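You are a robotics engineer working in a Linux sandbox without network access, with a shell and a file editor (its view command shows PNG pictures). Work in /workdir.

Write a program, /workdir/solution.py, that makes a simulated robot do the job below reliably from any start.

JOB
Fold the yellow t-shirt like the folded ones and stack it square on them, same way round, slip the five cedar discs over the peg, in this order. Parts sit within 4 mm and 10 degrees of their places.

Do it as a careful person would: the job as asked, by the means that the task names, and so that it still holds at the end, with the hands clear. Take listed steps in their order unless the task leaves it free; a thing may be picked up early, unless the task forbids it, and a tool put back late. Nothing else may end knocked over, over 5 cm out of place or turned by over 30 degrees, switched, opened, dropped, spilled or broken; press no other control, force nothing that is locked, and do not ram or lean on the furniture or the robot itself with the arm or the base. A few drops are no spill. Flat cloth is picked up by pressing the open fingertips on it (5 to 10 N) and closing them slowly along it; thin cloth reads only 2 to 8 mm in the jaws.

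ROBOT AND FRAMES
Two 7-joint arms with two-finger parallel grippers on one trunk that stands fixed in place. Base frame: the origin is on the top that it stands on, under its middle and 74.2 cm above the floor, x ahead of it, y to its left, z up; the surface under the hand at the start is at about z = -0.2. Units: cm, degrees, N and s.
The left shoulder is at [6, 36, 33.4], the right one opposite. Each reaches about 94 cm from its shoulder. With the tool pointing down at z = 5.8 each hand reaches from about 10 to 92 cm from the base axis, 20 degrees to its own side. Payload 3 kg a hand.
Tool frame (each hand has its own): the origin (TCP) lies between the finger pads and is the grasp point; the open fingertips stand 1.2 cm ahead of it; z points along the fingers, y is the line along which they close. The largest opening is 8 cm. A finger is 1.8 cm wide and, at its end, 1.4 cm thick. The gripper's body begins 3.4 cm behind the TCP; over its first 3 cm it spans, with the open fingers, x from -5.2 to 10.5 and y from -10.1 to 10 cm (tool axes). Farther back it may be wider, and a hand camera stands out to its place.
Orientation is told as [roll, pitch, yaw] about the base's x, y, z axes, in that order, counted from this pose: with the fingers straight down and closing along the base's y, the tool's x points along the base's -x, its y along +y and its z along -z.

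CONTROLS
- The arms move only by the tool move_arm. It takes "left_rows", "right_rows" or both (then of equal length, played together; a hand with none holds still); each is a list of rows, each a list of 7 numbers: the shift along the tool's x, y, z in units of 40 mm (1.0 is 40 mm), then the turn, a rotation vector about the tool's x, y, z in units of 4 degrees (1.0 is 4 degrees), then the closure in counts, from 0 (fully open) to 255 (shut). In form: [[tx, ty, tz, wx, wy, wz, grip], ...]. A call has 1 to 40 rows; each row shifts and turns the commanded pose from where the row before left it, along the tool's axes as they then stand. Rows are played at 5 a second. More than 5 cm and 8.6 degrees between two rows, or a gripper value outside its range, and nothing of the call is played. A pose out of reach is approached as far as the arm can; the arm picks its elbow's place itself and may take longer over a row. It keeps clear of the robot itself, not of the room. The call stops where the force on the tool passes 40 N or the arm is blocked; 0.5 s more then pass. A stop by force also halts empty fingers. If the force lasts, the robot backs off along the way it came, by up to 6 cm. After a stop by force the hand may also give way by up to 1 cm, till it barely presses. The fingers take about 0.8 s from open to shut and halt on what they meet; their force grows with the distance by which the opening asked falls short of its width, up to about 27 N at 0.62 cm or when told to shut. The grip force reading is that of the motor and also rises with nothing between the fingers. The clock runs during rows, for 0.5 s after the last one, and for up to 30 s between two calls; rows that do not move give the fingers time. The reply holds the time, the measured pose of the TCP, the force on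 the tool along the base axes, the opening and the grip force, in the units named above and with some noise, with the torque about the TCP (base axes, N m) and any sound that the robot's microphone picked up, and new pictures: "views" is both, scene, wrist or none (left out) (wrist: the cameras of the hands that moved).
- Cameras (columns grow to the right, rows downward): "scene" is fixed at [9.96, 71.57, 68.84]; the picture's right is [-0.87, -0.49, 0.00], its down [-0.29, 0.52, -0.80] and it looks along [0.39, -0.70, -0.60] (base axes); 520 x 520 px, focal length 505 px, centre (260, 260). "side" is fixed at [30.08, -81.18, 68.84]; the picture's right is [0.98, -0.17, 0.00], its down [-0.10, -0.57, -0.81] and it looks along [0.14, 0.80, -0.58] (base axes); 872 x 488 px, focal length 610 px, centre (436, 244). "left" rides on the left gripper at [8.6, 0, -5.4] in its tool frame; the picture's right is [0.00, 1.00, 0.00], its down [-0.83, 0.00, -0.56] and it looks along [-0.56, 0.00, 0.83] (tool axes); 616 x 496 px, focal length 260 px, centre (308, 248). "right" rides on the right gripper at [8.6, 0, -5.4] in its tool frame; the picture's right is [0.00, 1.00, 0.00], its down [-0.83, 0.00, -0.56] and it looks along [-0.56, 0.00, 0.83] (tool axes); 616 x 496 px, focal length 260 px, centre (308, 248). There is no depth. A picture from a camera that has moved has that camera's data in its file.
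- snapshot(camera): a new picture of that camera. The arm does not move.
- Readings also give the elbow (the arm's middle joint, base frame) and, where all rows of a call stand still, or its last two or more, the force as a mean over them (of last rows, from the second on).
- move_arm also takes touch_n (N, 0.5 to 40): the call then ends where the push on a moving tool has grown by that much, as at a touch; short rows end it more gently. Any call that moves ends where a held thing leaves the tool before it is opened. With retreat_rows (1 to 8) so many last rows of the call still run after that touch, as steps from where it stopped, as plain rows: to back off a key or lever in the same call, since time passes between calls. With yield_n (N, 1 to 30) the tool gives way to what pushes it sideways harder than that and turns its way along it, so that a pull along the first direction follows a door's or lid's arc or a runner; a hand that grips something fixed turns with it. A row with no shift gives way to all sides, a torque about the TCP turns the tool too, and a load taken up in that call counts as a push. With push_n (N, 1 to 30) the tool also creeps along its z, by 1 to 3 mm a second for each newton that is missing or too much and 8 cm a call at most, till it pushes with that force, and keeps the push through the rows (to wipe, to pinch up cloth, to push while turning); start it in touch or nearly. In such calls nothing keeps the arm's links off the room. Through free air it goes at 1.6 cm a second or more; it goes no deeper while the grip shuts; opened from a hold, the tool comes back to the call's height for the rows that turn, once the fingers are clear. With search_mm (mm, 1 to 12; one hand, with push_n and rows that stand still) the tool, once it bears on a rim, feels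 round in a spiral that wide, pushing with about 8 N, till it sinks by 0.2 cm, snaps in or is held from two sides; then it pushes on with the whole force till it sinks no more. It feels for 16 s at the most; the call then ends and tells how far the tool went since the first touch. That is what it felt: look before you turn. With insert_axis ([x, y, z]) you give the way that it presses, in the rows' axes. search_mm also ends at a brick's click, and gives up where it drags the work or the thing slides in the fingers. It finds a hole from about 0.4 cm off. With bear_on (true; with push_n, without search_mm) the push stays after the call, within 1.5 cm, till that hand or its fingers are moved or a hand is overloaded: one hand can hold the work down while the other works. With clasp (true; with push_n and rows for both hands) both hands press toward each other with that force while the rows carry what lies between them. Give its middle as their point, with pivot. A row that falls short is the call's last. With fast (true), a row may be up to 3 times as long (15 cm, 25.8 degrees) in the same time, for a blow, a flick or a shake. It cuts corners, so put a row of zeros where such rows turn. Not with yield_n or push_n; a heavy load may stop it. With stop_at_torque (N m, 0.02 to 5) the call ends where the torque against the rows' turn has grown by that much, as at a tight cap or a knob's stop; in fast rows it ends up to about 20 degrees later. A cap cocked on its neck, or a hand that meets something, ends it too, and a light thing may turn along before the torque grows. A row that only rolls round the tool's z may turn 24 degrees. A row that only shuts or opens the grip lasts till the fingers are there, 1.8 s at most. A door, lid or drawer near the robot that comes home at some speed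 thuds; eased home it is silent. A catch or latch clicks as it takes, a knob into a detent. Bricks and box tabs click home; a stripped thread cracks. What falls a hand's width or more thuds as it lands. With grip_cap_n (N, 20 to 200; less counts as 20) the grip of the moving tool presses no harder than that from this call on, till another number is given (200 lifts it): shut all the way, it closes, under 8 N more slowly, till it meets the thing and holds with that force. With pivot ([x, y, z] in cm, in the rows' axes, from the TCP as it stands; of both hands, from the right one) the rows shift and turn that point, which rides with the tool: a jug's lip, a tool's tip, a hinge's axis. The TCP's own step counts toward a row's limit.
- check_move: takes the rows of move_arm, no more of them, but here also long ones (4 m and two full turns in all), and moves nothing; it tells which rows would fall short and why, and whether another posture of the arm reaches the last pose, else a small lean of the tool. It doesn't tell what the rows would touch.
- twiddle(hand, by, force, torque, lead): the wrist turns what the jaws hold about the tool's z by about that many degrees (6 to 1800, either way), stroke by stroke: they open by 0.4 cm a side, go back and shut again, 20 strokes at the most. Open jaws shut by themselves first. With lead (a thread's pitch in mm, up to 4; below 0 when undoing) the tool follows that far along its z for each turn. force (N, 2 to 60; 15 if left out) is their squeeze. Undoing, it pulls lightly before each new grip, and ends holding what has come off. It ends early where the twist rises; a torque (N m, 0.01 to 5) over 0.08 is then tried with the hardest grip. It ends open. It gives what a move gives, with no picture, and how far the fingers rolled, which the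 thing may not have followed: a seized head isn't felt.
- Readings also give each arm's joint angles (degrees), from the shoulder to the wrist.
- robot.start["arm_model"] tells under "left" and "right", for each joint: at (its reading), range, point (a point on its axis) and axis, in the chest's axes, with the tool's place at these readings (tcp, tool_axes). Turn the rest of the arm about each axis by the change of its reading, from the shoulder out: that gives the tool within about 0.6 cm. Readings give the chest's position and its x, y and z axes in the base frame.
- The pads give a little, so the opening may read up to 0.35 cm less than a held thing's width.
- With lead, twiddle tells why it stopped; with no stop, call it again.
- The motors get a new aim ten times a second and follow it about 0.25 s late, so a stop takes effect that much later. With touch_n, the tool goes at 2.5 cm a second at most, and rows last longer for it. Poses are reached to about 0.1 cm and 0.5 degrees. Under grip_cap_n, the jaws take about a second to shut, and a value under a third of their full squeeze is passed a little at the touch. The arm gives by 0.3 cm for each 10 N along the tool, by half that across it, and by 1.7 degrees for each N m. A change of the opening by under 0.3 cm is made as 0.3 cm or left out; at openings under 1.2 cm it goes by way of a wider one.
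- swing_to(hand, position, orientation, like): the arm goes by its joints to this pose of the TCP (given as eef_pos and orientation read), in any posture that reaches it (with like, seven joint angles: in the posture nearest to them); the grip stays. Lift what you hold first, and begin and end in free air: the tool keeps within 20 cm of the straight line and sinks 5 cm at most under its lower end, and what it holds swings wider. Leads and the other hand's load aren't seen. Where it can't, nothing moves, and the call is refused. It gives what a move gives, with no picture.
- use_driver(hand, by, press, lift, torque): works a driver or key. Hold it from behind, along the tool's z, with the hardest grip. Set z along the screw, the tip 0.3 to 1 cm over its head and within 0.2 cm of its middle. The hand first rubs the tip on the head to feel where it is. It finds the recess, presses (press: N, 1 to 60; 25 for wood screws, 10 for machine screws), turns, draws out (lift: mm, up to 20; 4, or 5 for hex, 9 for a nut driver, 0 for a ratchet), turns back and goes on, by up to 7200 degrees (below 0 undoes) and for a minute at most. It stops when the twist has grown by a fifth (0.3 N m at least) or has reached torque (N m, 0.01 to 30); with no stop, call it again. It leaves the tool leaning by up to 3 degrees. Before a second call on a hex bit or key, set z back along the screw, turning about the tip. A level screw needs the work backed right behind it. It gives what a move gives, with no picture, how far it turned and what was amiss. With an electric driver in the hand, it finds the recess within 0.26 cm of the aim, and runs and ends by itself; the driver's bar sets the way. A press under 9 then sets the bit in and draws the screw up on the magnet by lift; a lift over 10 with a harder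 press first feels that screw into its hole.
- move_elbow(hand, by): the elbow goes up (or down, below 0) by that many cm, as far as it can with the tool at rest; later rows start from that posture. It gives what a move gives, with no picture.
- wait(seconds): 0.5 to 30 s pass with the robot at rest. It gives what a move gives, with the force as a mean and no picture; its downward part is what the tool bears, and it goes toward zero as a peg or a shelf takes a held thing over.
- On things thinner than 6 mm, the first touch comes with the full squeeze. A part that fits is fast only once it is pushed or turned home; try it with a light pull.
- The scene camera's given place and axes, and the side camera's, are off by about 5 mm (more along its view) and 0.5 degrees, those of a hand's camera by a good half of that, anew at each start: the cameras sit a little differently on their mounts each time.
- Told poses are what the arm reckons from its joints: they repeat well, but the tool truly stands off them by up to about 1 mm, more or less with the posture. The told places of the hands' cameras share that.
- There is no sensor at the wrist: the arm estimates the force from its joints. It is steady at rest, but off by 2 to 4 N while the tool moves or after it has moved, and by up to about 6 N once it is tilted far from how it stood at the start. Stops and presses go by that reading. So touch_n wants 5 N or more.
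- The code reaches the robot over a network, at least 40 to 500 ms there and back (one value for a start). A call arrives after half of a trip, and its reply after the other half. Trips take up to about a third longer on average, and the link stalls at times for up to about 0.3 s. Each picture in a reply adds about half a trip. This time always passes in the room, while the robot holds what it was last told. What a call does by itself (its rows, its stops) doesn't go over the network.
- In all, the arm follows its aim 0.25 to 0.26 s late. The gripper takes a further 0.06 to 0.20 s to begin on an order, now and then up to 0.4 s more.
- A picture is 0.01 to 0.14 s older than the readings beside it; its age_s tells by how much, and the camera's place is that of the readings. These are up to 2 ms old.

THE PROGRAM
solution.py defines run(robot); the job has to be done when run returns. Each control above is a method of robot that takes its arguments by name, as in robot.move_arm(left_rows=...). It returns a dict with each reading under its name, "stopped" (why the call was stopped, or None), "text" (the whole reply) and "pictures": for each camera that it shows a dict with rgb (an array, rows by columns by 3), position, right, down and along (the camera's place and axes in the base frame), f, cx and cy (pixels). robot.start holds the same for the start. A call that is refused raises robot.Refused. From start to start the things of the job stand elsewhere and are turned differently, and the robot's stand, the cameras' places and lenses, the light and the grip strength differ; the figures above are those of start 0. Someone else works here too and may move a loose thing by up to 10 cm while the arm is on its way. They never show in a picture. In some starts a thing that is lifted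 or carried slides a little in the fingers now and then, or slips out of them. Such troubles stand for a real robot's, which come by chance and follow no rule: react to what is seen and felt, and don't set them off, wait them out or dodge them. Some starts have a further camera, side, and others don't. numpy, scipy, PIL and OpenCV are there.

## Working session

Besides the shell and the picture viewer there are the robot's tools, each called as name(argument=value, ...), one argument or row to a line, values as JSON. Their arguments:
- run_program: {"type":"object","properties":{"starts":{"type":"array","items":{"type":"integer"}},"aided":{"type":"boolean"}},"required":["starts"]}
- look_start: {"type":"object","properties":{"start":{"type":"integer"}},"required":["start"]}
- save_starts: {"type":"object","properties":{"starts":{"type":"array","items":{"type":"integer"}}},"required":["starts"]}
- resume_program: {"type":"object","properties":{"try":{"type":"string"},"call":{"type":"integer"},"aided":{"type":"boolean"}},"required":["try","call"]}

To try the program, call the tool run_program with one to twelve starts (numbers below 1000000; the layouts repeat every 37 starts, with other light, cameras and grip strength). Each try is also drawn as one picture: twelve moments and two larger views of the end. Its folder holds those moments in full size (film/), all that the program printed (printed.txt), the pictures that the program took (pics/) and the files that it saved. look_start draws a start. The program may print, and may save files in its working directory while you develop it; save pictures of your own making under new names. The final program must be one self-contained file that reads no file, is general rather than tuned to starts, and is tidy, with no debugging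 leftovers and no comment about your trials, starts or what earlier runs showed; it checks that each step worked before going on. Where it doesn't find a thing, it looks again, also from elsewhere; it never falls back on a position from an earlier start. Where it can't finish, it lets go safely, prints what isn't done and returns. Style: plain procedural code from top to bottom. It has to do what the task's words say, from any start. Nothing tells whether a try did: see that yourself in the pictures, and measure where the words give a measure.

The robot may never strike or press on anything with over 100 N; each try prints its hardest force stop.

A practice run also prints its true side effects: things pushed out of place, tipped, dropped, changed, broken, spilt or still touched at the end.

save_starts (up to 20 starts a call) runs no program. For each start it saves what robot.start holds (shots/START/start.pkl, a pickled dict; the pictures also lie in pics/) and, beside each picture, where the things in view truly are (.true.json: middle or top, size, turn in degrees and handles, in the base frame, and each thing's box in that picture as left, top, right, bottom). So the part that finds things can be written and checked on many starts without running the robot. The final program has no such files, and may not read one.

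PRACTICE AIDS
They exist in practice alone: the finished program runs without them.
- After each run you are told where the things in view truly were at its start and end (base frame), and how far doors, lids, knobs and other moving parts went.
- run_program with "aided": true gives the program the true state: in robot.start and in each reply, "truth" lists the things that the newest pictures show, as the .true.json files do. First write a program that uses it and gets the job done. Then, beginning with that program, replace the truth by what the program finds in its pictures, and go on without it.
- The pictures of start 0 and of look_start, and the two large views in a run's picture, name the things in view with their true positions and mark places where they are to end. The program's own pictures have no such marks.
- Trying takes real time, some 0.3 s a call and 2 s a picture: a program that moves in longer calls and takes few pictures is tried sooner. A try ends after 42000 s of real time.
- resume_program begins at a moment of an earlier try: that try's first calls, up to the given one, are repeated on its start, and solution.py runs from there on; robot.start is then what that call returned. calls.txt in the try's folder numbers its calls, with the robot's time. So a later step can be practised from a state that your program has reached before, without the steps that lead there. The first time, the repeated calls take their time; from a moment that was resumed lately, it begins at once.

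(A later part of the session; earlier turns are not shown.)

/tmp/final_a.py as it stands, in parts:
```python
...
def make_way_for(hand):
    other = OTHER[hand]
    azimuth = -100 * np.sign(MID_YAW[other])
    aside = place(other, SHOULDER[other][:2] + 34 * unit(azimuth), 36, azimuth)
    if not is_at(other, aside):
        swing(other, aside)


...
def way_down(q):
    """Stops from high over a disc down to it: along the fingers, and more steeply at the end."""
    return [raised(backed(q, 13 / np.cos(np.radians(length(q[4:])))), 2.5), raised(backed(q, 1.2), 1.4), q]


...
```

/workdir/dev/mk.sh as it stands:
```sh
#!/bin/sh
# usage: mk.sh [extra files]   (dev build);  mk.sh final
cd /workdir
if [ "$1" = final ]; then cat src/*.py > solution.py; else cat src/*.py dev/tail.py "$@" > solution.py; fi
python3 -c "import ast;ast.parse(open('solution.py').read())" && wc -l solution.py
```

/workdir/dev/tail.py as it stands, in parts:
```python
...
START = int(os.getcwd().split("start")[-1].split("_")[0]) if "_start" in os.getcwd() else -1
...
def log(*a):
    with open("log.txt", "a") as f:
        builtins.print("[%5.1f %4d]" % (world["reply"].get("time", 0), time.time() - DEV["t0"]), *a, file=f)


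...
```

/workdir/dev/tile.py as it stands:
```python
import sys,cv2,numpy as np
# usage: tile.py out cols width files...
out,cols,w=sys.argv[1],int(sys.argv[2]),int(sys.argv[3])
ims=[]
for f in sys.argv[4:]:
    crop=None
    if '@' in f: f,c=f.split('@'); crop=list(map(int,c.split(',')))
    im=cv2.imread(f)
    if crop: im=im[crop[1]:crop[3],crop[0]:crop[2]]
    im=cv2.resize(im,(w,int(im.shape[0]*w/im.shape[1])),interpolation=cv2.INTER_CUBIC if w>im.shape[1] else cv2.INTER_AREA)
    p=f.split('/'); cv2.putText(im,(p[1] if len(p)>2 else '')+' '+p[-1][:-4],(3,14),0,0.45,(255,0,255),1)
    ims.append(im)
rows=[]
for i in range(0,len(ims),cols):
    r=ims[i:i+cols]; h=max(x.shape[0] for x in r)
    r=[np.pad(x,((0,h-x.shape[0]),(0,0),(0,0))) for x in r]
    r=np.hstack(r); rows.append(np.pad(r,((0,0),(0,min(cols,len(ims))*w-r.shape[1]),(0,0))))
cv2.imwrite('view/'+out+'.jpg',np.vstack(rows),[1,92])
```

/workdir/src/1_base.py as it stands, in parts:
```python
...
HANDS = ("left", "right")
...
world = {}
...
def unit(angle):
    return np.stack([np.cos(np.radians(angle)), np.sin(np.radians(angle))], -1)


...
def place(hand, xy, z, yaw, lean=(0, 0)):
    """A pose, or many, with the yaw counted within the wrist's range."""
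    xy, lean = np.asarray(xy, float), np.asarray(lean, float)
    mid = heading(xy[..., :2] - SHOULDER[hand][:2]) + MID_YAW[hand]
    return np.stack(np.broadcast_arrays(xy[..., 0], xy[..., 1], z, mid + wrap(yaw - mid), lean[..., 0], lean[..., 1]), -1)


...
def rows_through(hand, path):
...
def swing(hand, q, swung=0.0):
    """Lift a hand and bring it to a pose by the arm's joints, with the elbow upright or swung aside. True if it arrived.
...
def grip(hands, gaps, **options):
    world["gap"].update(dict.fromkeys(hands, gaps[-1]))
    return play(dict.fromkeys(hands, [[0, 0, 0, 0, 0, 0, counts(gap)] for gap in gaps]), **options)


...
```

View /workdir/view/fin.jpg

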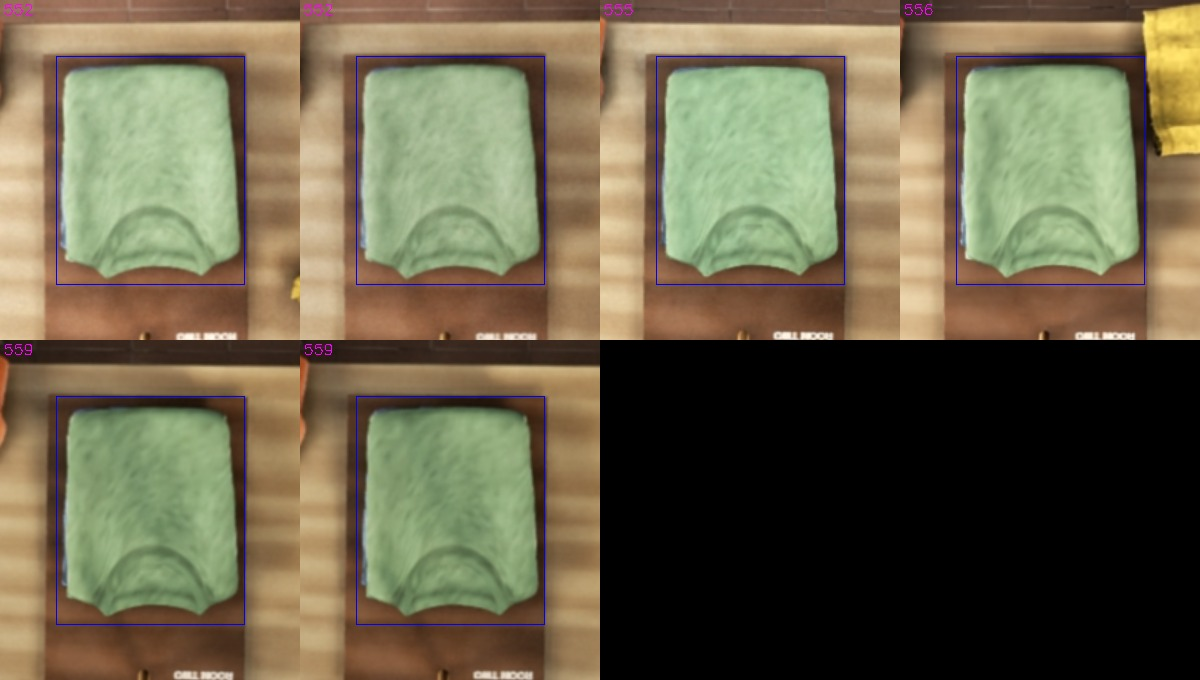

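```bash
cd /workdir && cat src/3_model.py src/4_plan.py
```

```text
# ---------------------------------------------------------------- how the shirt lies

SHIRT_RIM = resample(SHIRT, 1.5)
SHIRT_DEPTH = depth_in(region(SHIRT + (40, 0)))


def in_shirt(points):
    return sample(SHIRT_DEPTH, points + (40, 0))


def past_crease(lie, points):
    """A lie is [x, y, turn, crease angle, crease offset]: the flat shirt, folded once along a line, on the table."""
    return (points - (0, 21)) @ unit(lie[3]) - lie[4]


def mirrored(lie, points):
    return points - 2 * past_crease(lie, points)[..., None] * unit(lie[3])


def on_table(lie, points):
    points = np.asarray(points, float)
    return out_of(frame_at(lie[:2], lie[2]), np.where(past_crease(lie, points)[..., None] > 0, mirrored(lie, points), points))


def misfit(lie, shirt):
    rim = into(frame_at(lie[:2], lie[2]), shirt["outline"][::2])
    inside = np.minimum(np.maximum(in_shirt(rim), in_shirt(mirrored(lie, rim))), -past_crease(lie, rim) - 0.3)
    outside = np.minimum(sample(shirt["depth"], on_table(lie, SHIRT_RIM)), 0)
    dot = 0 if shirt["dot"] is None else max(0, length(on_table(lie, DOT) - shirt["dot"]) - 1.5)
    return np.r_[inside, outside, [dot] * 8]


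def refine(lie, shirt):
    for scale in (2.0, 0.7):
        lie = optimize.least_squares(misfit, lie, args=(shirt,), loss="cauchy", f_scale=scale, x_scale=[1, 1, 3, 3, 1], max_nfev=20).x
    return np.minimum(abs(misfit(lie, shirt)), 4).mean(), lie


def fit_shirt(shirt):
    """The lie that explains the shirt's outline best, and its mean error."""
    angles = np.arange(0, 360, 5)
    rays = unit(angles)
    seen = (shirt["outline"] @ rays.T).max(0)
    turned = (np.arange(len(angles)) - np.arange(len(angles))[:, None]) % len(angles)
    guesses = []
    for angle in range(0, 360, 10):
        for offset in range(0, 28, 2):
            extent = (on_table([0, 0, 0, angle, offset], SHIRT_RIM) @ rays.T).max(0)
            gaps = seen - extent[turned]
            shifts = 2 * gaps @ rays / len(angles)
            errors = abs(gaps - shifts @ rays.T).mean(1)
            for turn in np.flatnonzero((errors < np.roll(errors, 1)) & (errors <= np.roll(errors, -1)) & (errors < 2.2)):
                lie = np.r_[shifts[turn], angles[turn], angle, offset]
                guesses.append((np.minimum(abs(misfit(lie, shirt)), 4).mean(), lie))
    starts = []
    for error, lie in sorted(guesses, key=lambda guess: guess[0]):
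        if len(starts) < 10 and all(abs(wrap(lie[2:4] - other[2:4])).max() > 25 for other in starts):
            starts.append(lie)
    return min([refine(lie, shirt) for lie in starts], key=lambda fit: fit[0], default=(np.inf, None))


def face_of(lie, shirt):
    """1 if the main part of the shirt lies face up, -1 if face down, 0 if that can't be seen."""
    part = -1 if past_crease(lie, DOT) > 0 else 1
    if abs(past_crease(lie, DOT)) < 1:
        return 0
    if shirt["dot"] is not None:
        return part
    return -part if in_shirt(mirrored(lie, DOT)) < -1 else 0


def lies_single(lie, point):
    return abs(past_crease(lie, point)) < 3 or in_shirt(mirrored(lie, point)) < -1.5


def sleeve_on_top(shirt, lie, side):
    """Whether a sleeve lies flipped over onto the chest. A crease that is lifted under it would leave it there."""
    frame = frame_at(lie[:2], lie[2])
    return sample(shirt["depth"], out_of(frame, (21 * side, 27.5))) < -2 and flap_edge(shirt, frame, (4 * side, 22), (12 * side, 34)) > 1


def inward_from(shirt, point):
    ring = unit(np.arange(0, 360, 10))
    return unit(heading(np.clip(sample(shirt["depth"], point + 2.5 * ring) + 0.3, 0, 0.6) @ ring))


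def inside_corner(shirt, corner):
    """The spot to pinch for a corner of the outline: on the bare table, and deeper after each miss."""
    aim = corner + (1.5 + world["missed"]) * inward_from(shirt, corner)
    off = length(CELLS - aim) + 5 * np.maximum(0, 2.8 - world["free"]) + 20 * (shirt["depth"] < 0.7)
    return CELLS[np.unravel_index(np.argmin(off), off.shape)]


def tips_of(shirt):
    """Corners that stick out of the outline, sharpest first: (bluntness, where to pinch, inward direction)."""
    outline = shirt["outline"]
    blunt = sample(cv2.GaussianBlur(shirt["mask"].astype(np.float32), (0, 0), 3.0 * PX), outline)
    corners = np.flatnonzero(blunt == ndimage.minimum_filter1d(blunt, 13, mode="wrap"))
    spots = [inside_corner(shirt, outline[i]) for i in corners]
    return sorted([(blunt[i] + length(spot - outline[i]) / 50, spot, inward_from(shirt, outline[i])) for i, spot in zip(corners, spots)],
                  key=lambda tip: tip[0])


# ---------------------------------------------------------------- planning holds and lays

def span_of(spots):
    """A span is where the two hands are: [x, y, line, width, run]. The line points from the right hand to the left.

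    The run is how far to the left of that line the hands start when they lay the cloth down there."""
    across = spots[..., 0, :] - spots[..., 1, :]
    x, y = np.moveaxis(spots.mean(-2), -1, 0)
    return np.stack([x, y, 90 + wrap(heading(across) - 90), length(across), 0 * x], -1)


def lay_frame(lay):
    """The frame of a laid cloth: toward the left hand, and toward the trailing end."""
    return np.stack([lay[..., :2], unit(lay[..., 2]), unit(lay[..., 2] + 90 * np.sign(lay[..., 4]))], -2)


def move_of(start, lay, *profile, slack=0.0, twist=0.0, tuck=False):
    """A move pinches at one span and lays at another. Its profile has rows of (phase, share of the run, height).

    The phase is 0 at the pinch, 1 at the top of the lay and 2 at its end; the last row is for the opened hands.
    Up to the top, the hands keep some slack. twist is the share of a style's twist that the hands may take.
    With tuck, the wrists lean farther out than at the pinch, which keeps hanging flaps from spreading."""
    rows = np.array([(0, 0, CLEAR_Z), (0, 0, PINCH_Z), *profile])
    return {"start": start, "lay": lay, "slack": slack, "twist": twist, "tuck": tuck,
            "profile": interpolated(rows, np.arange(len(rows)), np.arange(2 * len(rows) - 1) / 2)}


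def hanging_move(start, lay, drop, **options):
    """Lift the shirt clear, lower its end onto the table, and draw it out smooth."""
    return move_of(start, lay, *np.linspace((0, 0, 14), (1, 1, drop + 4), 3), (1.2, 0.92, 0.75 * drop),
                   (2, 0.12, LAY_Z + 3), (2, 0, LAY_Z), (2, -0.06, LAY_Z + 7), **options)


def strip_width():
    return world["pile"]["size"][1] - SPREAD


def side_move(spots, inward):
    """Lift a crease back over the strip, which stays down, and lay it again so that its flap goes under."""
    start, strip = span_of(spots), strip_width()
    lay = span_of(spots + (CREASE_PINCH / 2 - 0.5) * inward[..., None, :]) + (0, 0, 0, STRETCH - 0.5, 0)
    lay[..., 4] = (strip - 2.2) * np.sign(np.sum(unit(lay[..., 2] + 90) * inward, -1))
    return move_of(start, lay, (0.3, 0.1, 6), (0.8, 0.55, strip - 3), (1, 1, strip - 0.9),
                   (2, 0.17, LAY_Z + 3), (2, 0, LAY_Z), (2, -0.15, LAY_Z + 7))


def pile_move(spots):
    """Carry the doubled strip over the peg and lay it on the pile. The opened fingers stroke the pinched loop flat."""
    start, pile, depth = span_of(spots), world["pile"]["frame"], world["pile"]["size"][0]
    lay = start * (0, 0, 0, 1, 0) + np.r_[out_of(pile, (depth / 2 - WIDE_PINCH / 2 - 1.1, 0)), heading(pile[2]), 0.5, depth - 1.5]
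    return move_of(start, lay, *np.linspace((0, 0, depth + 6), (1, 1, depth + 12), 4), (1, 1, PILE_TOP + depth + 2),
                   (2, 0.15, PILE_TOP + LAY_Z + 3), (2, 0, PILE_TOP + LAY_Z), (2, -0.2, PILE_TOP + LAY_Z + 0.3), tuck=True)


def hand_paths(move, style):
    """Both hands' poses along a move, with their cameras outward, and the joints to begin with."""
    phase, behind, height = move["profile"].T
    start, lay, share = move["start"][..., None, :], move["lay"][..., None, :], np.minimum(phase, 1)[:, None]
    span = (1 - share) * start + share * lay
    line, width, across = span[..., 2], span[..., 3:4] - move["slack"] * share * (phase[:, None] <= 1), unit(span[..., 2] + 90)
    width[..., 0, :] += np.clip(20 - width[..., 0, :], 0, 6)
    middle = span[..., :2] + behind[:, None] * lay[..., 4:] * unit(lay[..., 2] + 90)
    blend = np.maximum(0, 1 - abs(phase - np.arange(3)[:, None]))
    paths, joints = {}, {}
    for hand, outward, own in zip(HANDS, (line, line + 180), np.split(style, 2, -1)):
        camera = outward + move["twist"] * (own[..., 6:7] + own[..., 7:] * share[:, 0])
        aside, ahead = own[..., 1:4], own[..., 4:6] + (0, BOW)
        if move["tuck"]:
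            aside, ahead = aside[..., :1] + (0, 1, 1) * (TUCK + aside / 3), own[..., 4:6]
        lean = (aside @ blend)[..., None] * unit(camera) - (ahead @ blend[1:])[..., None] * np.sign(lay[..., 4:]) * across
        paths[hand] = place(hand, middle + width / 2 * unit(outward), world["table_z"] + height, camera + 180, lean)
        joints[hand] = upright(hand, paths[hand][..., 0, :], own[..., 0])
    return paths, joints


def finger_room(q):
    """By how many cm poses keep the fingers on the bare table or above it, and off the discs and the pile."""
    height = q[..., 2] - world["table_z"]
    fingers = [q[..., :2] + aside * unit(q[..., 3] + 90) for aside in (-2.9, 0, 2.9)]
    footing = np.minimum(sample(world["bare"], fingers), sample(world["on_table"], fingers) + 1)
    return np.min([np.maximum(footing, np.interp(height, (PINCH_Z, LAY_Z, PILE_TOP + LAY_Z), (-2, 0.9, 3))),
                   np.maximum(1.5 + sample(world["off_discs"], fingers), 1.5 * (height - LAY_Z)),
                   np.maximum(1.5 - sample(world["obstacles"]["pile"][0], fingers), 3 * (height - PILE_TOP - PINCH_Z))], (0, 1))


def faults_of(move, style):
    paths, joints = hand_paths(move, style)
    room = finger_room(np.concatenate(list(paths.values()), -2))
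    odd = np.broadcast_to((style - STYLE[0]) / STYLE[3], room.shape[:-1] + STYLE[0].shape)
    return np.concatenate([rehearse(paths, joints), cramped(room), odd], -1)


def improved(faults, x, low, high):
    """Lower the sum of the squared faults by damped Gauss-Newton steps. Gives that sum and the parameters."""
    scale = (high - low) / 10
    for _ in range(12):
        now, *nudged = faults(x + np.vstack([0 * x, 0.05 * np.diag(scale)]))
        slopes = (np.array(nudged) - now) / 0.05
        slopes[np.where(slopes @ now > 0, x <= low, x >= high)] = 0
        steps = [np.linalg.solve(slopes @ slopes.T + damping * np.eye(len(x)), slopes @ now) for damping in np.geomspace(0.05, 5000, 12)]
        tries = np.clip(np.vstack([x, x - scale * steps]), low, high)
        costs = length(faults(tries)) ** 2
        x = tries[np.argmin(costs)]
        if costs.min() > 0.96 * now @ now - 0.5:
            break
    return costs.min(), x


def best_of(faults, guesses, low, high, mended=None):
    """Improve the best few guesses that differ, until one is good enough. mended makes a new guess from one that got stuck."""
    costs, found = length(np.minimum(faults(guesses), 60)), []
    for enough in (5, 12, 25, 50, np.inf):
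        guess = guesses[np.argmin(costs)]
        costs[length((guesses - guess) / (high - low + 1)) < 0.15] = np.inf
        found.append(improved(faults, guess, low, high))
        if mended and cheapest(found)[0] > 25:
            found.append(improved(faults, mended(found[-1][1]), low, high))
        if cheapest(found)[0] < enough:
            break
    return cheapest(found)


def styles():
    """A spread of styles to start from."""
    picks = np.random.default_rng(0).uniform(STYLE[1], STYLE[2], (120, STYLE.shape[1]))
    return STYLE[0] + np.linspace(0, 1, len(picks))[:, None] * (picks - STYLE[0])


def with_style(move):
    cost, style = best_of(lambda style: faults_of(move, style), styles(), *STYLE[1:3])
    return dict(move, style=style, cost=cost)


def pinch_cost(spots):
    """Roughly how hard it is to pinch at pairs of points (left, right)."""
    span = span_of(spots)[..., None, :]
    leans = np.kron(list(itertools.product((-25, 0), repeat=2)), np.eye(STYLE.shape[1] // 2)[1])
    return (length(faults_of(move_of(span, span), STYLE[0] + leans)) ** 2).min(-1)


def plan_pinch(hold, spots):
    return with_style(move_of(span_of(spots), span_of(spots), twist=hold[0] != "crease"))


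def off_bare_table(points):
    room = np.minimum(sample(world["bare"], points), sample(world["on_table"], points) - 1)
    return np.maximum(0, 1.5 - room) * np.sqrt(10 / points.shape[-2])


def placements(shape, width, runs, count):
    """A spread of lays that leave a shape on the bare table."""
    x, y, line = np.random.default_rng(0).uniform((-18, -16, 15), (12, 18, 165), (4000, 3)).T
    lays = np.c_[out_of(world["work"], np.c_[x, y]), line, np.full_like(x, width), np.resize(runs, len(x))]
    lays[:, :2] = out_of(lay_frame(lays), -(shape.min(0) + shape.max(0)) / 2)
    costs = length(off_bare_table(out_of(lay_frame(lays), shape))) ** 2
    return lays[costs < costs.min() + 30][:count]


def held_points(hold):
    """A hold is (step, side, order). These are the points of the flat shirt that the left and the right hand hold."""
    step, side, order = hold
    u = strip_width() / 2
    points = {"crease": [(u, np.interp(u, *HALF_SHIRT[[6, 5]].T) - 1.3), (u, 1.3)], "edge": [SEAM, HEM],
              "diagonal": [SLEEVE * (-1, 1), HEM], "sleeves": [SLEEVE * (-1, 1), SLEEVE]}[step]
    return np.array(points)[::order] * (side, 1)


def cross_ends():
    """Where the left and the right hand lift the strip, from its middle. After a miss, that is nearer its sides."""
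    return np.array([(side * (5.1 + 0.5 * world["missed"]), -0.6) for side in (1, -1)])


def holds_after(hold):
    """The holds that the shirt offers when it has been laid down from this one."""
    step, side, order = hold
    if step == "crease":
        return [None]
    offered = {"edge": [("crease", -side), ("crease", side), ("edge", -side), ("diagonal", side)],
               "diagonal": [("edge", side), ("sleeves", 1)], "sleeves": [("diagonal", side), ("diagonal", -side)]}[step]
    return [(*kind, way) for kind in offered for way in (order, -order)]


def hanging(held, points):
    """Where points of the shirt hang below two held ones: along their line, and down from it."""
    along, down = np.moveaxis(into(frame_at(held.mean(0), heading(held[0] - held[1])), points), -1, 0)
    return np.stack([along, abs(down) - 1], -1)


def later_moves(hold, following, frames):
    """What comes after laying the shirt down in these frames: the next pinch, or the last two folds."""
    def landed(points):
        return out_of(frames, hanging(held_points(hold), points))

    if following:
        return [move_of(*[span_of(landed(held_points(following)))] * 2, twist=0.3 * (following[0] != "crease"))]
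    return [side_move(landed(held_points(hold) * (-1, 1)), -frames[..., 2, :]),
            pile_move(landed(cross_ends() + (0, SHIRT_LENGTH / 2)) - (0, 2))]


def plan_lay(hold, following, begun=None):
    """The move that lays the shirt down from a hold so that the following one can be taken, face up if that is a crease.

    begun is the planned pinch. Without it, only the way down from the top is judged."""
    held = held_points(hold)
    shape, flat = hanging(held, SHIRT_RIM[::2]), length(held[0] - held[1])
    pinched = flat + 2 * (hold[0] == "crease") if begun is None else begun["start"][3]
    drop, width = shape[:, 1].max() + 1, max(flat, pinched) + STRETCH
    slack = min(width - pinched + 1, np.inf if hold[0] == "sleeves" else 7)
    ways = [1, -1] if following and following[0] != "crease" else [np.sign(unit(heading(held[0] - held[1]) + 90) @ (DOT - held[0]))]

    def move_to(lay):
        move = hanging_move(lay if begun is None else begun["start"], lay, drop, slack=slack, twist=hold[0] != "crease")
        return dict(move, profile=move["profile"][move["profile"][:, 0] >= (begun is None)])

    def styled_moves(x):
        moves = [move_to(x[..., :5])] + later_moves(hold, following, lay_frame(x[..., :5]))
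        return zip(moves, np.split(x[..., 5:], len(moves), -1))

    def restyled(x):
        return np.hstack([x[:5]] + [style if length(faults_of(move, style)) < 4 else with_style(move)["style"]
                                    for move, style in styled_moves(x)])

    def faults(x):
        frames, run = lay_frame(x[:, :5]), abs(x[:, 4:5])
        line = np.linspace((-0.5, 0), (0.5, 0), 7)
        swept = np.hstack([out_of(frames, across * line) + share * run[..., None] * frames[:, 2:]
                           for share, across in ((0, width), (0.5, 24), (1, min(width, 36)))])
        return np.hstack([off_bare_table(out_of(frames, shape)), np.maximum(0, 2 - sample(world["bare"], swept)), (run - drop - 4) / 2.5]
                         + [faults_of(move, style) for move, style in styled_moves(x)])

    plans, own, (usual, low, high, _) = [], slice(5, 5 + STYLE.shape[1]), np.tile(STYLE, 2 if following else 3)
    for way in sorted(ways):
        lays = placements(shape, width, way * (drop + np.array([4, -2])), 240)
        runs = sorted(way * np.array([0.75 * drop + 2, drop + 6]))
        guesses = np.c_[lays, np.tile(usual, (len(lays), 1))]
        if begun is not None:
            guesses[:, own] = begun["style"]
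        bounds = np.r_[-20, -90, 0, width, runs[0], low], np.r_[100, 40, 190, width, runs[1], high]
        plans.append(best_of(faults, guesses, *bounds, restyled))
        if plans[0][0] < 15:
            break
    cost, x = cheapest(plans)
    return dict(move_to(x[:5]), style=x[own], cost=cost)


def cost_from(hold, limit):
    """The cost of the cheapest chain of moves from a hold to the pile, or limit if none is cheaper."""
    if hold is None:
        return 0
    best = limit
    for following in holds_after(hold) if limit > MOVE_COST * (STEPS.index(hold[0]) + 1) else []:
        left = best - MOVE_COST - 8
        rest = cost_from(following, left)
        if rest < left:
            if (hold, following) not in world["lay_costs"]:
                world["lay_costs"][hold, following] = plan_lay(hold, following)["cost"]
            best = min(best, MOVE_COST + rest + world["lay_costs"][hold, following])
    return best


def too_costly():
    """The cost from which a plan isn't worth trying. It is higher where even the last folds are cramped."""
    return 8 * MOVE_COST + min(cost_from(("crease", side, order), np.inf) for side in (1, -1) for order in (1, -1))


def wariness(hand, spot):
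    """A cost for the times that a hand has gone for this spot in vain."""
    return 15 * sum(other == hand and length(q[:2] - spot) < 5 for other, q in world["tried"]) ** 2


def best_move(offers):
    """The first move of the cheapest chain to the pile. An offer is a cost, a hold and where to pinch for it."""
    best, limit = None, too_costly()
    offers = [(cost + sum(map(wariness, HANDS, spots)), hold, plan_pinch(hold, spots)) for cost, hold, spots in offers]
    for cost, hold, begun in sorted(offers, key=lambda offer: offer[0] + MOVE_COST * STEPS.index(offer[1][0]) + offer[2]["cost"]):
        for following in holds_after(hold):
            left = limit - cost - begun["cost"] - 5
            rest = cost_from(following, left)
            if rest < left:
                move = plan_lay(hold, following, begun)
                if cost + move["cost"] + rest < limit:
                    best, limit = dict(move, hold=hold), cost + move["cost"] + rest
    return best


def pinch_spot(shirt, lie, point):
    """Where to pinch a corner of the shirt, with room for the fingers, and how far that is from where it should be."""
    ring = unit(np.arange(0, 360, 10))
    expected, within = on_table(lie, [point, point + unit(heading((in_shirt(point + 2.5 * ring) > 0) @ ring))])
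    found = shirt["outline"][np.argmin(length(shirt["outline"] - (expected + 4 * (expected - within))))]
    spot = inside_corner(shirt, found)
    return np.r_[spot, max(length(found - expected), length(spot - found) - 1.5 - world["missed"])]


def crease_spots(shirt, lie, ends):
    """Where to pinch the two ends of a crease, and how far that is from where they should be."""
    steps, spots = np.arange(-4, 8, 0.2), []
    for end in ends:
        line = on_table(lie, end + steps[:, None] * unit(heading(ends.mean(0) - end)))
        first = np.argmax((sample(shirt["depth"], line) > 1.2 + world["missed"] / 2) & (sample(world["free"], line) > 2.4))
        spots.append(np.r_[line[first], abs(steps[first])])
    return np.array(spots)


def holds_on(shirt, lie):
    """The holds that the shirt offers in this lie."""
    face, offers = face_of(lie, shirt), []
    for step, side, order in itertools.product(STEPS, (1, -1), (1, -1)):
        held = held_points((step, side, order))
        if step == "sleeves" and side < 0:
            continue
        if step == "crease" and (face != 1 or past_crease(lie, held).max() > -3 or sleeve_on_top(shirt, lie, side)):
            continue
        spots = crease_spots(shirt, lie, held) if step == "crease" else np.array([pinch_spot(shirt, lie, point) for point in held])
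        misses = spots[:, 2] / np.where(abs(held[:, 0]) == SLEEVE[0], 2.2, 1)
        if misses.max() < 3.9 and all(lies_single(lie, point) for point in held):
            cost = 4 * sum(np.maximum(0, misses - 1) ** 2)
            offers += [(cost + 20 * (up > face), (step, side * up, order), spots[:, :2]) for up in ([face] if face else [1, -1])]
    return offers


def holds_by_tips(shirt):
    """Where the shirt's lie isn't known, two far-apart corners are taken to be the ends of its sleeves."""
    pairs = [(60 * (blunt_a + blunt_b) + 50 - length(a - b), np.array([a, b]))
             for (blunt_a, a, _), (blunt_b, b, _) in itertools.permutations(tips_of(shirt)[:6], 2) if length(a - b) > 33]
    return [(cost, ("sleeves", 1, 1), spots) for cost, spots in sorted(pairs, key=lambda found: found[0])[:6]]


def plan_trail(hand):
    """Stops along which one hand trails the hanging shirt out, away from the pile, so that both its ends can be pinched."""
    shape = np.array([[-24, 0], [-10, 5], [-10, -5], [5, 9], [5, -9], [14, 7], [14, -7], [22, 6], [22, -6]])
    lays = placements(shape, 0, [48, 48, 40, 25, 8], 500)
    frames, run, yaw = lay_frame(lays), lays[:, 4:], lays[:, 2] + 180 * (hand == "left")
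    lifted = raised(pose(hand), max(0, world["table_z"] + 30 - pose(hand)[2]))
    high, low = (place(hand, frames[:, 0] + along * frames[:, 1], world["table_z"] + height, yaw, -10 * unit(yaw))
                 for along, height in ((14 + run / 4, 37 + run[:, 0] / 3), (14 - 0.75 * run, LAY_Z)))
    paths = np.hstack([np.linspace(lifted, high, 6, axis=1), np.linspace(high, low, 5, axis=1)])
    faults = rehearse({hand: paths}, {hand: np.array(reading(hand, "joint angles"))})
    costs = length(np.hstack([faults, off_bare_table(out_of(frames, shape)), np.sqrt(2 * (48 - run))])) ** 2
    costs += sum(pinch_cost(out_of(frames, [(22, aside), (-22, aside)])) for aside in (-5, 5)) / 2
    return [{hand: q} for q in paths[np.argmin(costs), [0, 5, -1]]]
```

```bash
cd /workdir && python3 dev/fin2.py 055 552:2 552:4 555:2 556:2 559:2 559:4
```

```text
552 fault 3.9 pile [22.1 18.7] size [22.2 18.3] at [0.3 1.3] turn 1.5 edges [-0.5 -1.4 -0.   0.8] collar 3.6
552 fault 2.7 pile [22.1 18.7] size [23.5 18.7] at [-1.2  0.4] turn 6.5 edges [ 2.2 -0.  -0.9 -0.1] collar 1.6
555 fault 2.5 pile [21.9 18.4] size [23.  19.9] at [ 1.1 -0.6] turn 4.5 edges [-0.6  1.4  1.  -0.6] collar 0.0
556 fault 2.3 pile [22.  18.6] size [23.2 19.5] at [-0.3 -0.6] turn 0.5 edges [ 0.5  1.  -0.2 -0.3] collar -0.2
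559 fault 2.9 pile [21.6 18.3] size [23.1 19. ] at [-1.2 -0.1] turn -0.5 edges [ 1.3  0.2 -1.  -0. ] collar 2.2
559 fault 2.6 pile [21.6 18.3] size [23.  19.6] at [-0.9 -1.1] turn -0.5 edges [ 0.8  1.4 -0.8 -0.7] collar -0.4
```

View /workdir/view/fin.jpg

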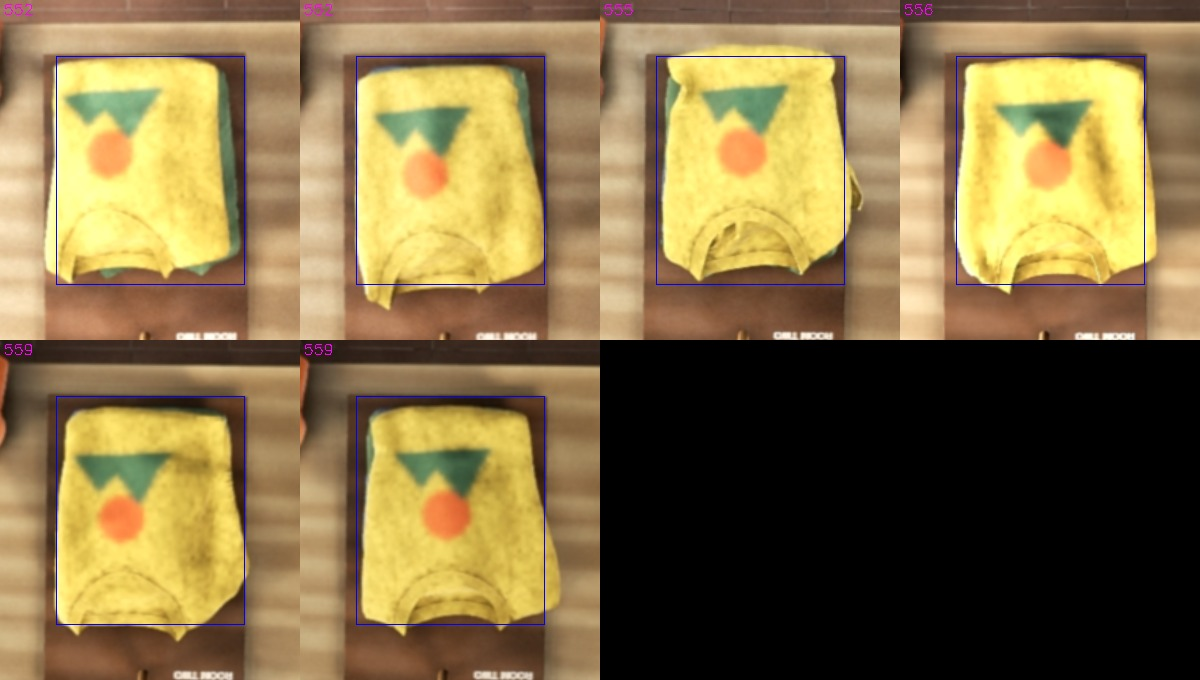

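```bash
cd /workdir && ls runs/055_start550/pics/*.png | xargs -n1 basename | tr '\n' ' '
```

```text
000_left.png 000_right.png 000_scene.png 000_side.png 003_left.png 007_left.png 008_right.png 029_left.png 033_right.png 049_right.png 070_right.png 090_right.png 109_right.png 128_right.png 143_left.png 147_right.png 165_left.png 168_right.png 171_right.png 173_right.png 177_right.png 179_right.png 181_right.png 185_right.png 202_right.png 218_right.png 223_right.png 240_right.png 256_right.png 260_right.png 277_right.png 293_right.png 297_right.png 314_right.png 330_right.png 335_left.png 346_right.png 349_right.png 412_right.png 414_right.png 478_right.png 480_right.png 543_right.png 545_right.png 609_right.png 611_right.png 674_right.png 676_right.png 740_right.png 742_right.png 805_right.png 807_right.png 870_right.png 873_right.png 936_right.png 938_right.png 
```

```bash
cd /workdir && P=runs/055_start550/pics; python3 dev/tile.py d550 2 616 $P/330_right.png $P/335_left.png $P/346_right.png $P/349_right.png; cat dev/r2.py; ls dev
```

```text
def run(robot):
    world.update(robot=robot, reply=robot.start, gap=dict.fromkeys(HANDS, 8), table_z=0.0, obstacles={})
    if not survey():
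        return print("no survey")
    shirt = look_at_shirt()
    world["free"] = np.minimum(world["free"], -shirt["depth"])
    world["obstacles"]["heap"] = (shirt["depth"], 9)
    print(thread_discs())
arm.py
blk.py
cal.py
cal2.py
cases.py
e1.py
e2.py
e3.py
e4.py
e5.py
e6.py
ed.py
fin.py
fin2.py
fk.py
geo.py
lay.pkl
lg.py
lib0.py
lib1.py
lock
mk.sh
mont.py
ov.py
ov2.py
pl.py
r1.py
r10.py
r11.py
r12.py
r13.py
r14.py
r15.py
r2.py
r3.py
r4.py
r5.py
r6.py
r7.py
r8.py
r9.py
res.py
seg0.py
t.py
tail.py
tblob.py
tchain.py
tcol.py
tcross.py
tfit.py
tflare.py
tik.py
tile.py
tland.py
toffers.py
tpile.py
tplan.py
treplay.py
variants.txt
zoom.py
```

View /workdir/view/d550.jpg

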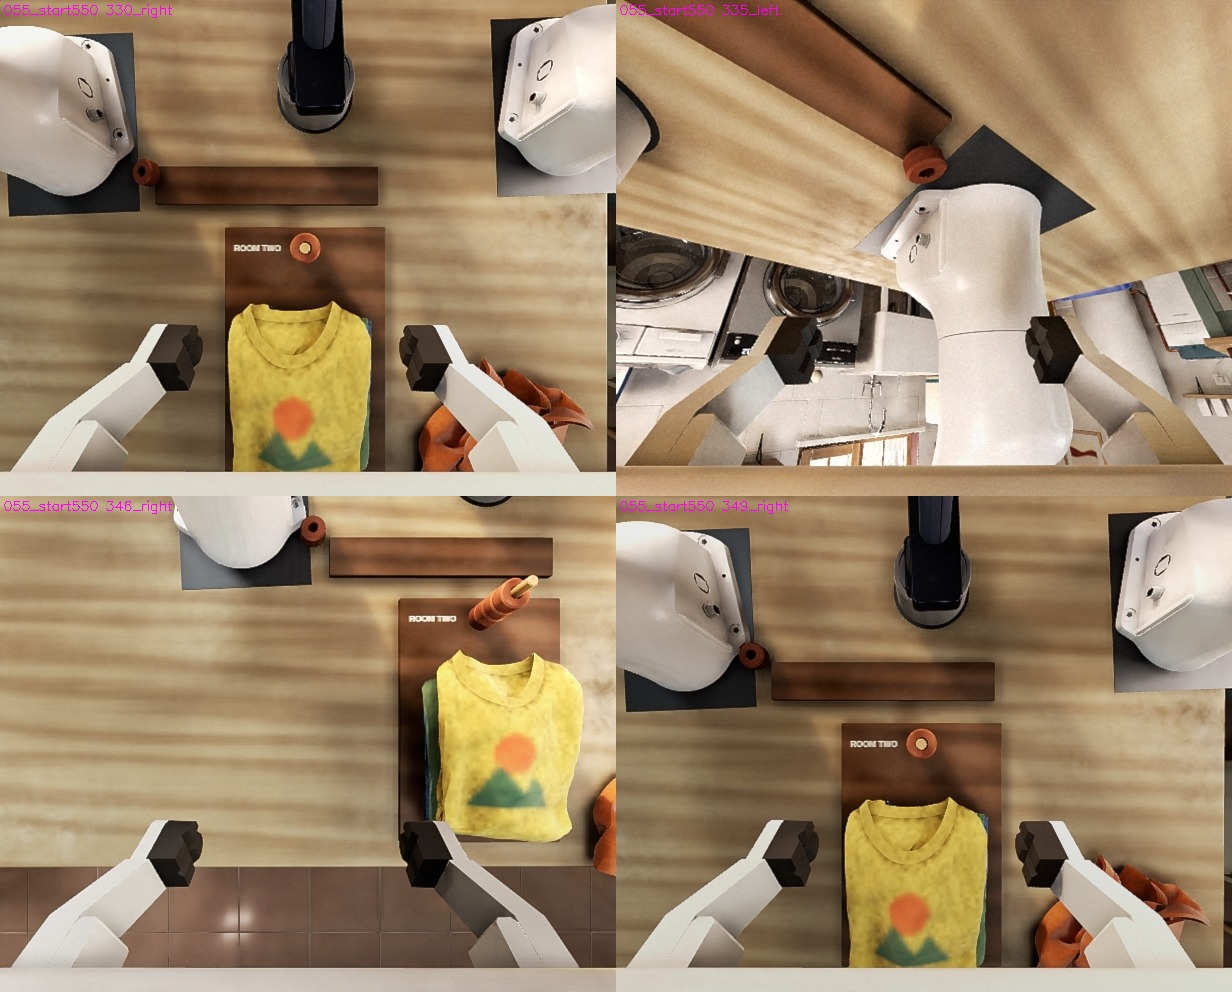

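```bash
cd /workdir && cat dev/r4.py | head -50; cat dev/r15.py | head -40; grep -h "fall short" runs/05[0-4]_*/log.txt | cut -c1-330 | sort -t'[' -k3 | head -12; grep -h "lower" runs/0[45]*_*/log.txt | grep -o "\] [0-9]\+ " | sort | uniq -c
```

```text
def run(robot):
    world.update(robot=robot, reply=robot.start, gap=dict.fromkeys(HANDS, 8), table_z=0.0, obstacles={})
    if not survey():
        return print("no survey")
    shirt = look_at_shirt()
    world["free"] = np.minimum(world["free"], -shirt["depth"])
    world["obstacles"]["heap"] = (shirt["depth"], 9)
    world["obstacles"]["low"] = (world["obstacles"]["low"][0], BOARD_TOP)
    world["peg_from_above"] = world["peg"] + (0, 0, 1)
    spot = bare_spot(world["free"])
    for _ in range(3):
        discs = sorted(look_for_discs(False), key=lambda d: min(length(d - SHOULDER[h][:2]) for h in HANDS))
        g = plan_grasp(discs, [(h, np.r_[d, 0, 0, 90, 90]) for d in discs[1:] for h in HANDS] * 12)
        if g and fetch_disc(*g, spot):
            break
    if START == 11:
        # stand the disc on its rim
        make_way_for("right")
        yaw = 30
        q = come_over_disc("right", place("right", spot, world["table_z"] + 1.6, yaw, -25 * unit(yaw)), 1.6)
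        lower_to_disc("right", stood_off(q, 0.4), 5.6)
        grip(["right"], [4.5, 0, 0])
        go({"right": raised(pose("right"), 6)})
        q = place("right", spot, world["table_z"] + 3.4, yaw, 66 * unit(yaw))
        swing("right", raised(q, 14)); go({"right": raised(q, 1)}); touch_down("right", raised(q, -0.9))
        let_go(["right"], 5)
        for _ in range(2):
            d = [d for d in find_discs(view_of(spot), 2.2, True) if length(d - spot[:2]) < 12]
            log("RIM", r1(d), [t["centre"] for t in DEV["things"] if t["name"] == "cedar disc"])
            if d and fetch_disc(*plan_grasp(d, []), spot):
                break


_lower = lower_to_disc


def lower_to_disc(hand, q, opening):
    return _lower(hand, q, 6.6)


def plan_grasp(discs, failed):
    yaws = heading(world["pile"]["frame"][1]) - 1 + np.array([90, -90])
    poses = np.array([place("right", disc, world["table_z"] + 1.6, yaw, lean * unit(yaw)) for disc in discs for yaw in yaws for lean in (0, 12)])
    make_way_for("right")
    return "right", poses[np.argmax(leeway("right", poses))]


after("close_on_disc")(lambda out, hand: log("   close_on_disc", out, reading(hand, "finger_gap"), r1(pose(hand)[2] - TIP - world["table_z"])))
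after("grip")(lambda out, hands, gaps, **k: log("     grip", r1(gaps), [reading(h, "finger_gap") for h in hands]))
_slip = slip_over_peg


def slip_over_peg(spot):
    _slip(spot)
    raise StopIteration


def run(robot):
    world.update(robot=robot, reply=robot.start, gap=dict.fromkeys(HANDS, 8), table_z=0.0, obstacles={}, lay_costs={},
                 camera_shift={hand: np.zeros(3) for hand in HANDS}, moves_left=60, missed=0, creases=0, tried=[], last_tip=np.inf)
    survey()
    try:
        thread_discs()
    except StopIteration:
        pass
    look_from({hand: clear_of_work(hand) for hand in HANDS})
[690.9 4269] plan_grasp ('left', [10.1, 7.5, 0.9, -114.0, -4.9, -11.0], 2.5) 1 left hand would fall short: row 1, 2 (row 1: the arm would meet the robot's body; short by 51.6 cm and 110.0 degrees; another posture of the arm reaches the last pose)
[554.9 3544] plan_grasp ('right', [12.8, 8.0, 0.6, 78.0, 2.5, 11.7], 2.7) 1 right hand would fall short: row 2 (row 2: the arm would meet the robot's body; short by 1.1 cm and 0.0 degrees; no clear posture reaches the last pose from here; it does with the tool turned by [-11.
[1512.2 5576] plan_grasp ('right', [12.9, 7.7, 0.8, 258.0, -0.0, -0.0], 1.5) 1 right hand would fall short: row 1, 2 (row 1: the arm would meet the robot's body; short by 3.7 cm and 17.0 degrees; another posture of the arm reaches the last pose)
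[835.3 3060] plan_grasp ('right', [13.1, 1.7, 0.7, 228.0, -0.0, -0.0], 1.4) 1 right hand would fall short: row 1, 2 (row 1: the arm would meet the robot's body; short by 5.2 cm and 35.0 degrees; another posture of the arm reaches the last pose)
[618.9 3623] plan_grasp ('right', [13.1, 2.1, 0.6, 204.0, -0.0, -0.0], 1.3) 1 right hand would fall short: row 1, 2 (row 1: joint 7 at its end (1 is at the shoulder); short by 6.5 cm and 54.0 degrees; another posture of the arm reaches the last pose)
[1585.4 5670] plan_grasp ('right', [13.2, 1.9, 0.8, 204.0, -0.0, -0.0], 1.5) 1 right hand would fall short: row 1, 2 (row 1: joint 7 at its end (1 is at the shoulder); short by 6.5 cm and 54.0 degrees; another posture of the arm reaches the last pose)
[465.9 2334] plan_grasp ('right', [13.3, 3.9, 1.2, 210.0, -0.0, -0.0], 2.0) 1 right hand would fall short: row 1, 2 (row 1: joint 7 at its end (1 is at the shoulder); short by 6.1 cm and 51.0 degrees; another posture of the arm reaches the last pose)
[2177.4 10144] plan_grasp ('right', [13.3, 7.2, 1.2, 168.0, -0.0, 0.0], 1.9) 1 right hand would fall short: row 1, 2 (row 1: joint 7 at its end (1 is at the shoulder); short by 12.6 cm and 85.0 degrees; another posture of the arm reaches the last pose)
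[916.4 3127] plan_grasp ('right', [14.6, 8.0, 0.7, 204.0, -0.0, -0.0], 1.4) 1 right hand would fall short: row 1, 2 (row 1: joint 7 at its end (1 is at the shoulder); short by 6.8 cm and 56.0 degrees; another posture of the arm reaches the last pose)
[1919.0 6385] plan_grasp ('right', [15.6, 28.1, 1.0, 174.0, 27.8, -2.9], -0.3) 1 right hand would fall short: row 1, 2 (row 1: joint 7 at its end (1 is at the shoulder); short by 9.2 cm and 94.0 degrees; another posture of the arm reaches the last pose)
[1941.7 6400]    lower 1.17 5.2 [17.0, 27.8, 1.7, 173.9, 27.9, -2.9] 8 right hand would fall short: row 3 (row 3: the arm would meet the robot's body; short by 0.5 cm and 0.0 degrees; no clear posture reaches the last pose from here; it does with the tool turned by [13.0
[891.0 3182] plan_grasp ('right', [17.5, -14.1, 1.3, 246.0, 7.7, 17.4], 2.6) 1 right hand would fall short: row 1, 2 (row 1: the arm would meet the robot's body; short by 1.8 cm and 11.0 degrees; another posture of the arm reaches the last pose)
      1 ] 1 
      1 ] 8 
```

```bash
cd /workdir && cat > dev/r16.py <<'E'


def run(robot):
    world.update(robot=robot, reply=robot.start, gap=dict.fromkeys(HANDS, 8), table_z=0.0, obstacles={}, lay_costs={},
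                 camera_shift={hand: np.zeros(3) for hand in HANDS}, moves_left=60, missed=0, creases=0, tried=[], last_tip=np.inf)
    k = [550, 587, 624, 661].index(START) if START in (550, 587, 624, 661) else START % 4
    disc = np.array([(10.7, -24.1), (8.7, -25.7)][k % 2])
    gap = (8, 5.2)[k // 2]
    make_way_for("left")
    swing("left", place("left", (25, -12), 20, 45))
    grip(["left"], [gap])
    log("disc", disc, "gap", gap)
    leans = (-28, -19, -10, 0, 12, 24, 35, 44, 52, 60, 68)
    log("dir ", *["%4d" % l for l in leans])
    for d in range(-15, 121, 15):
        out = []
        for lean in leans:
            yaw = d if lean >= 0 else d + 180
            q = place("left", disc, 1.6, yaw, lean * unit(yaw))
            res = "   ."
            for short in (1.8, 1.2, 0.6, 0):
                p = q + np.r_[short * unit(d), 0, 0, 0, 0]
                if "no clear posture" in robot.check_move(left_rows=rows_through("left", np.array(way_down(p)[::2])))["text"]:
                    break
                res = "%4.1f" % short
            out.append(res)
        log("%4d" % d, *out)
E
dev/mk.sh dev/r16.py
```

```text
1955 solution.py
```

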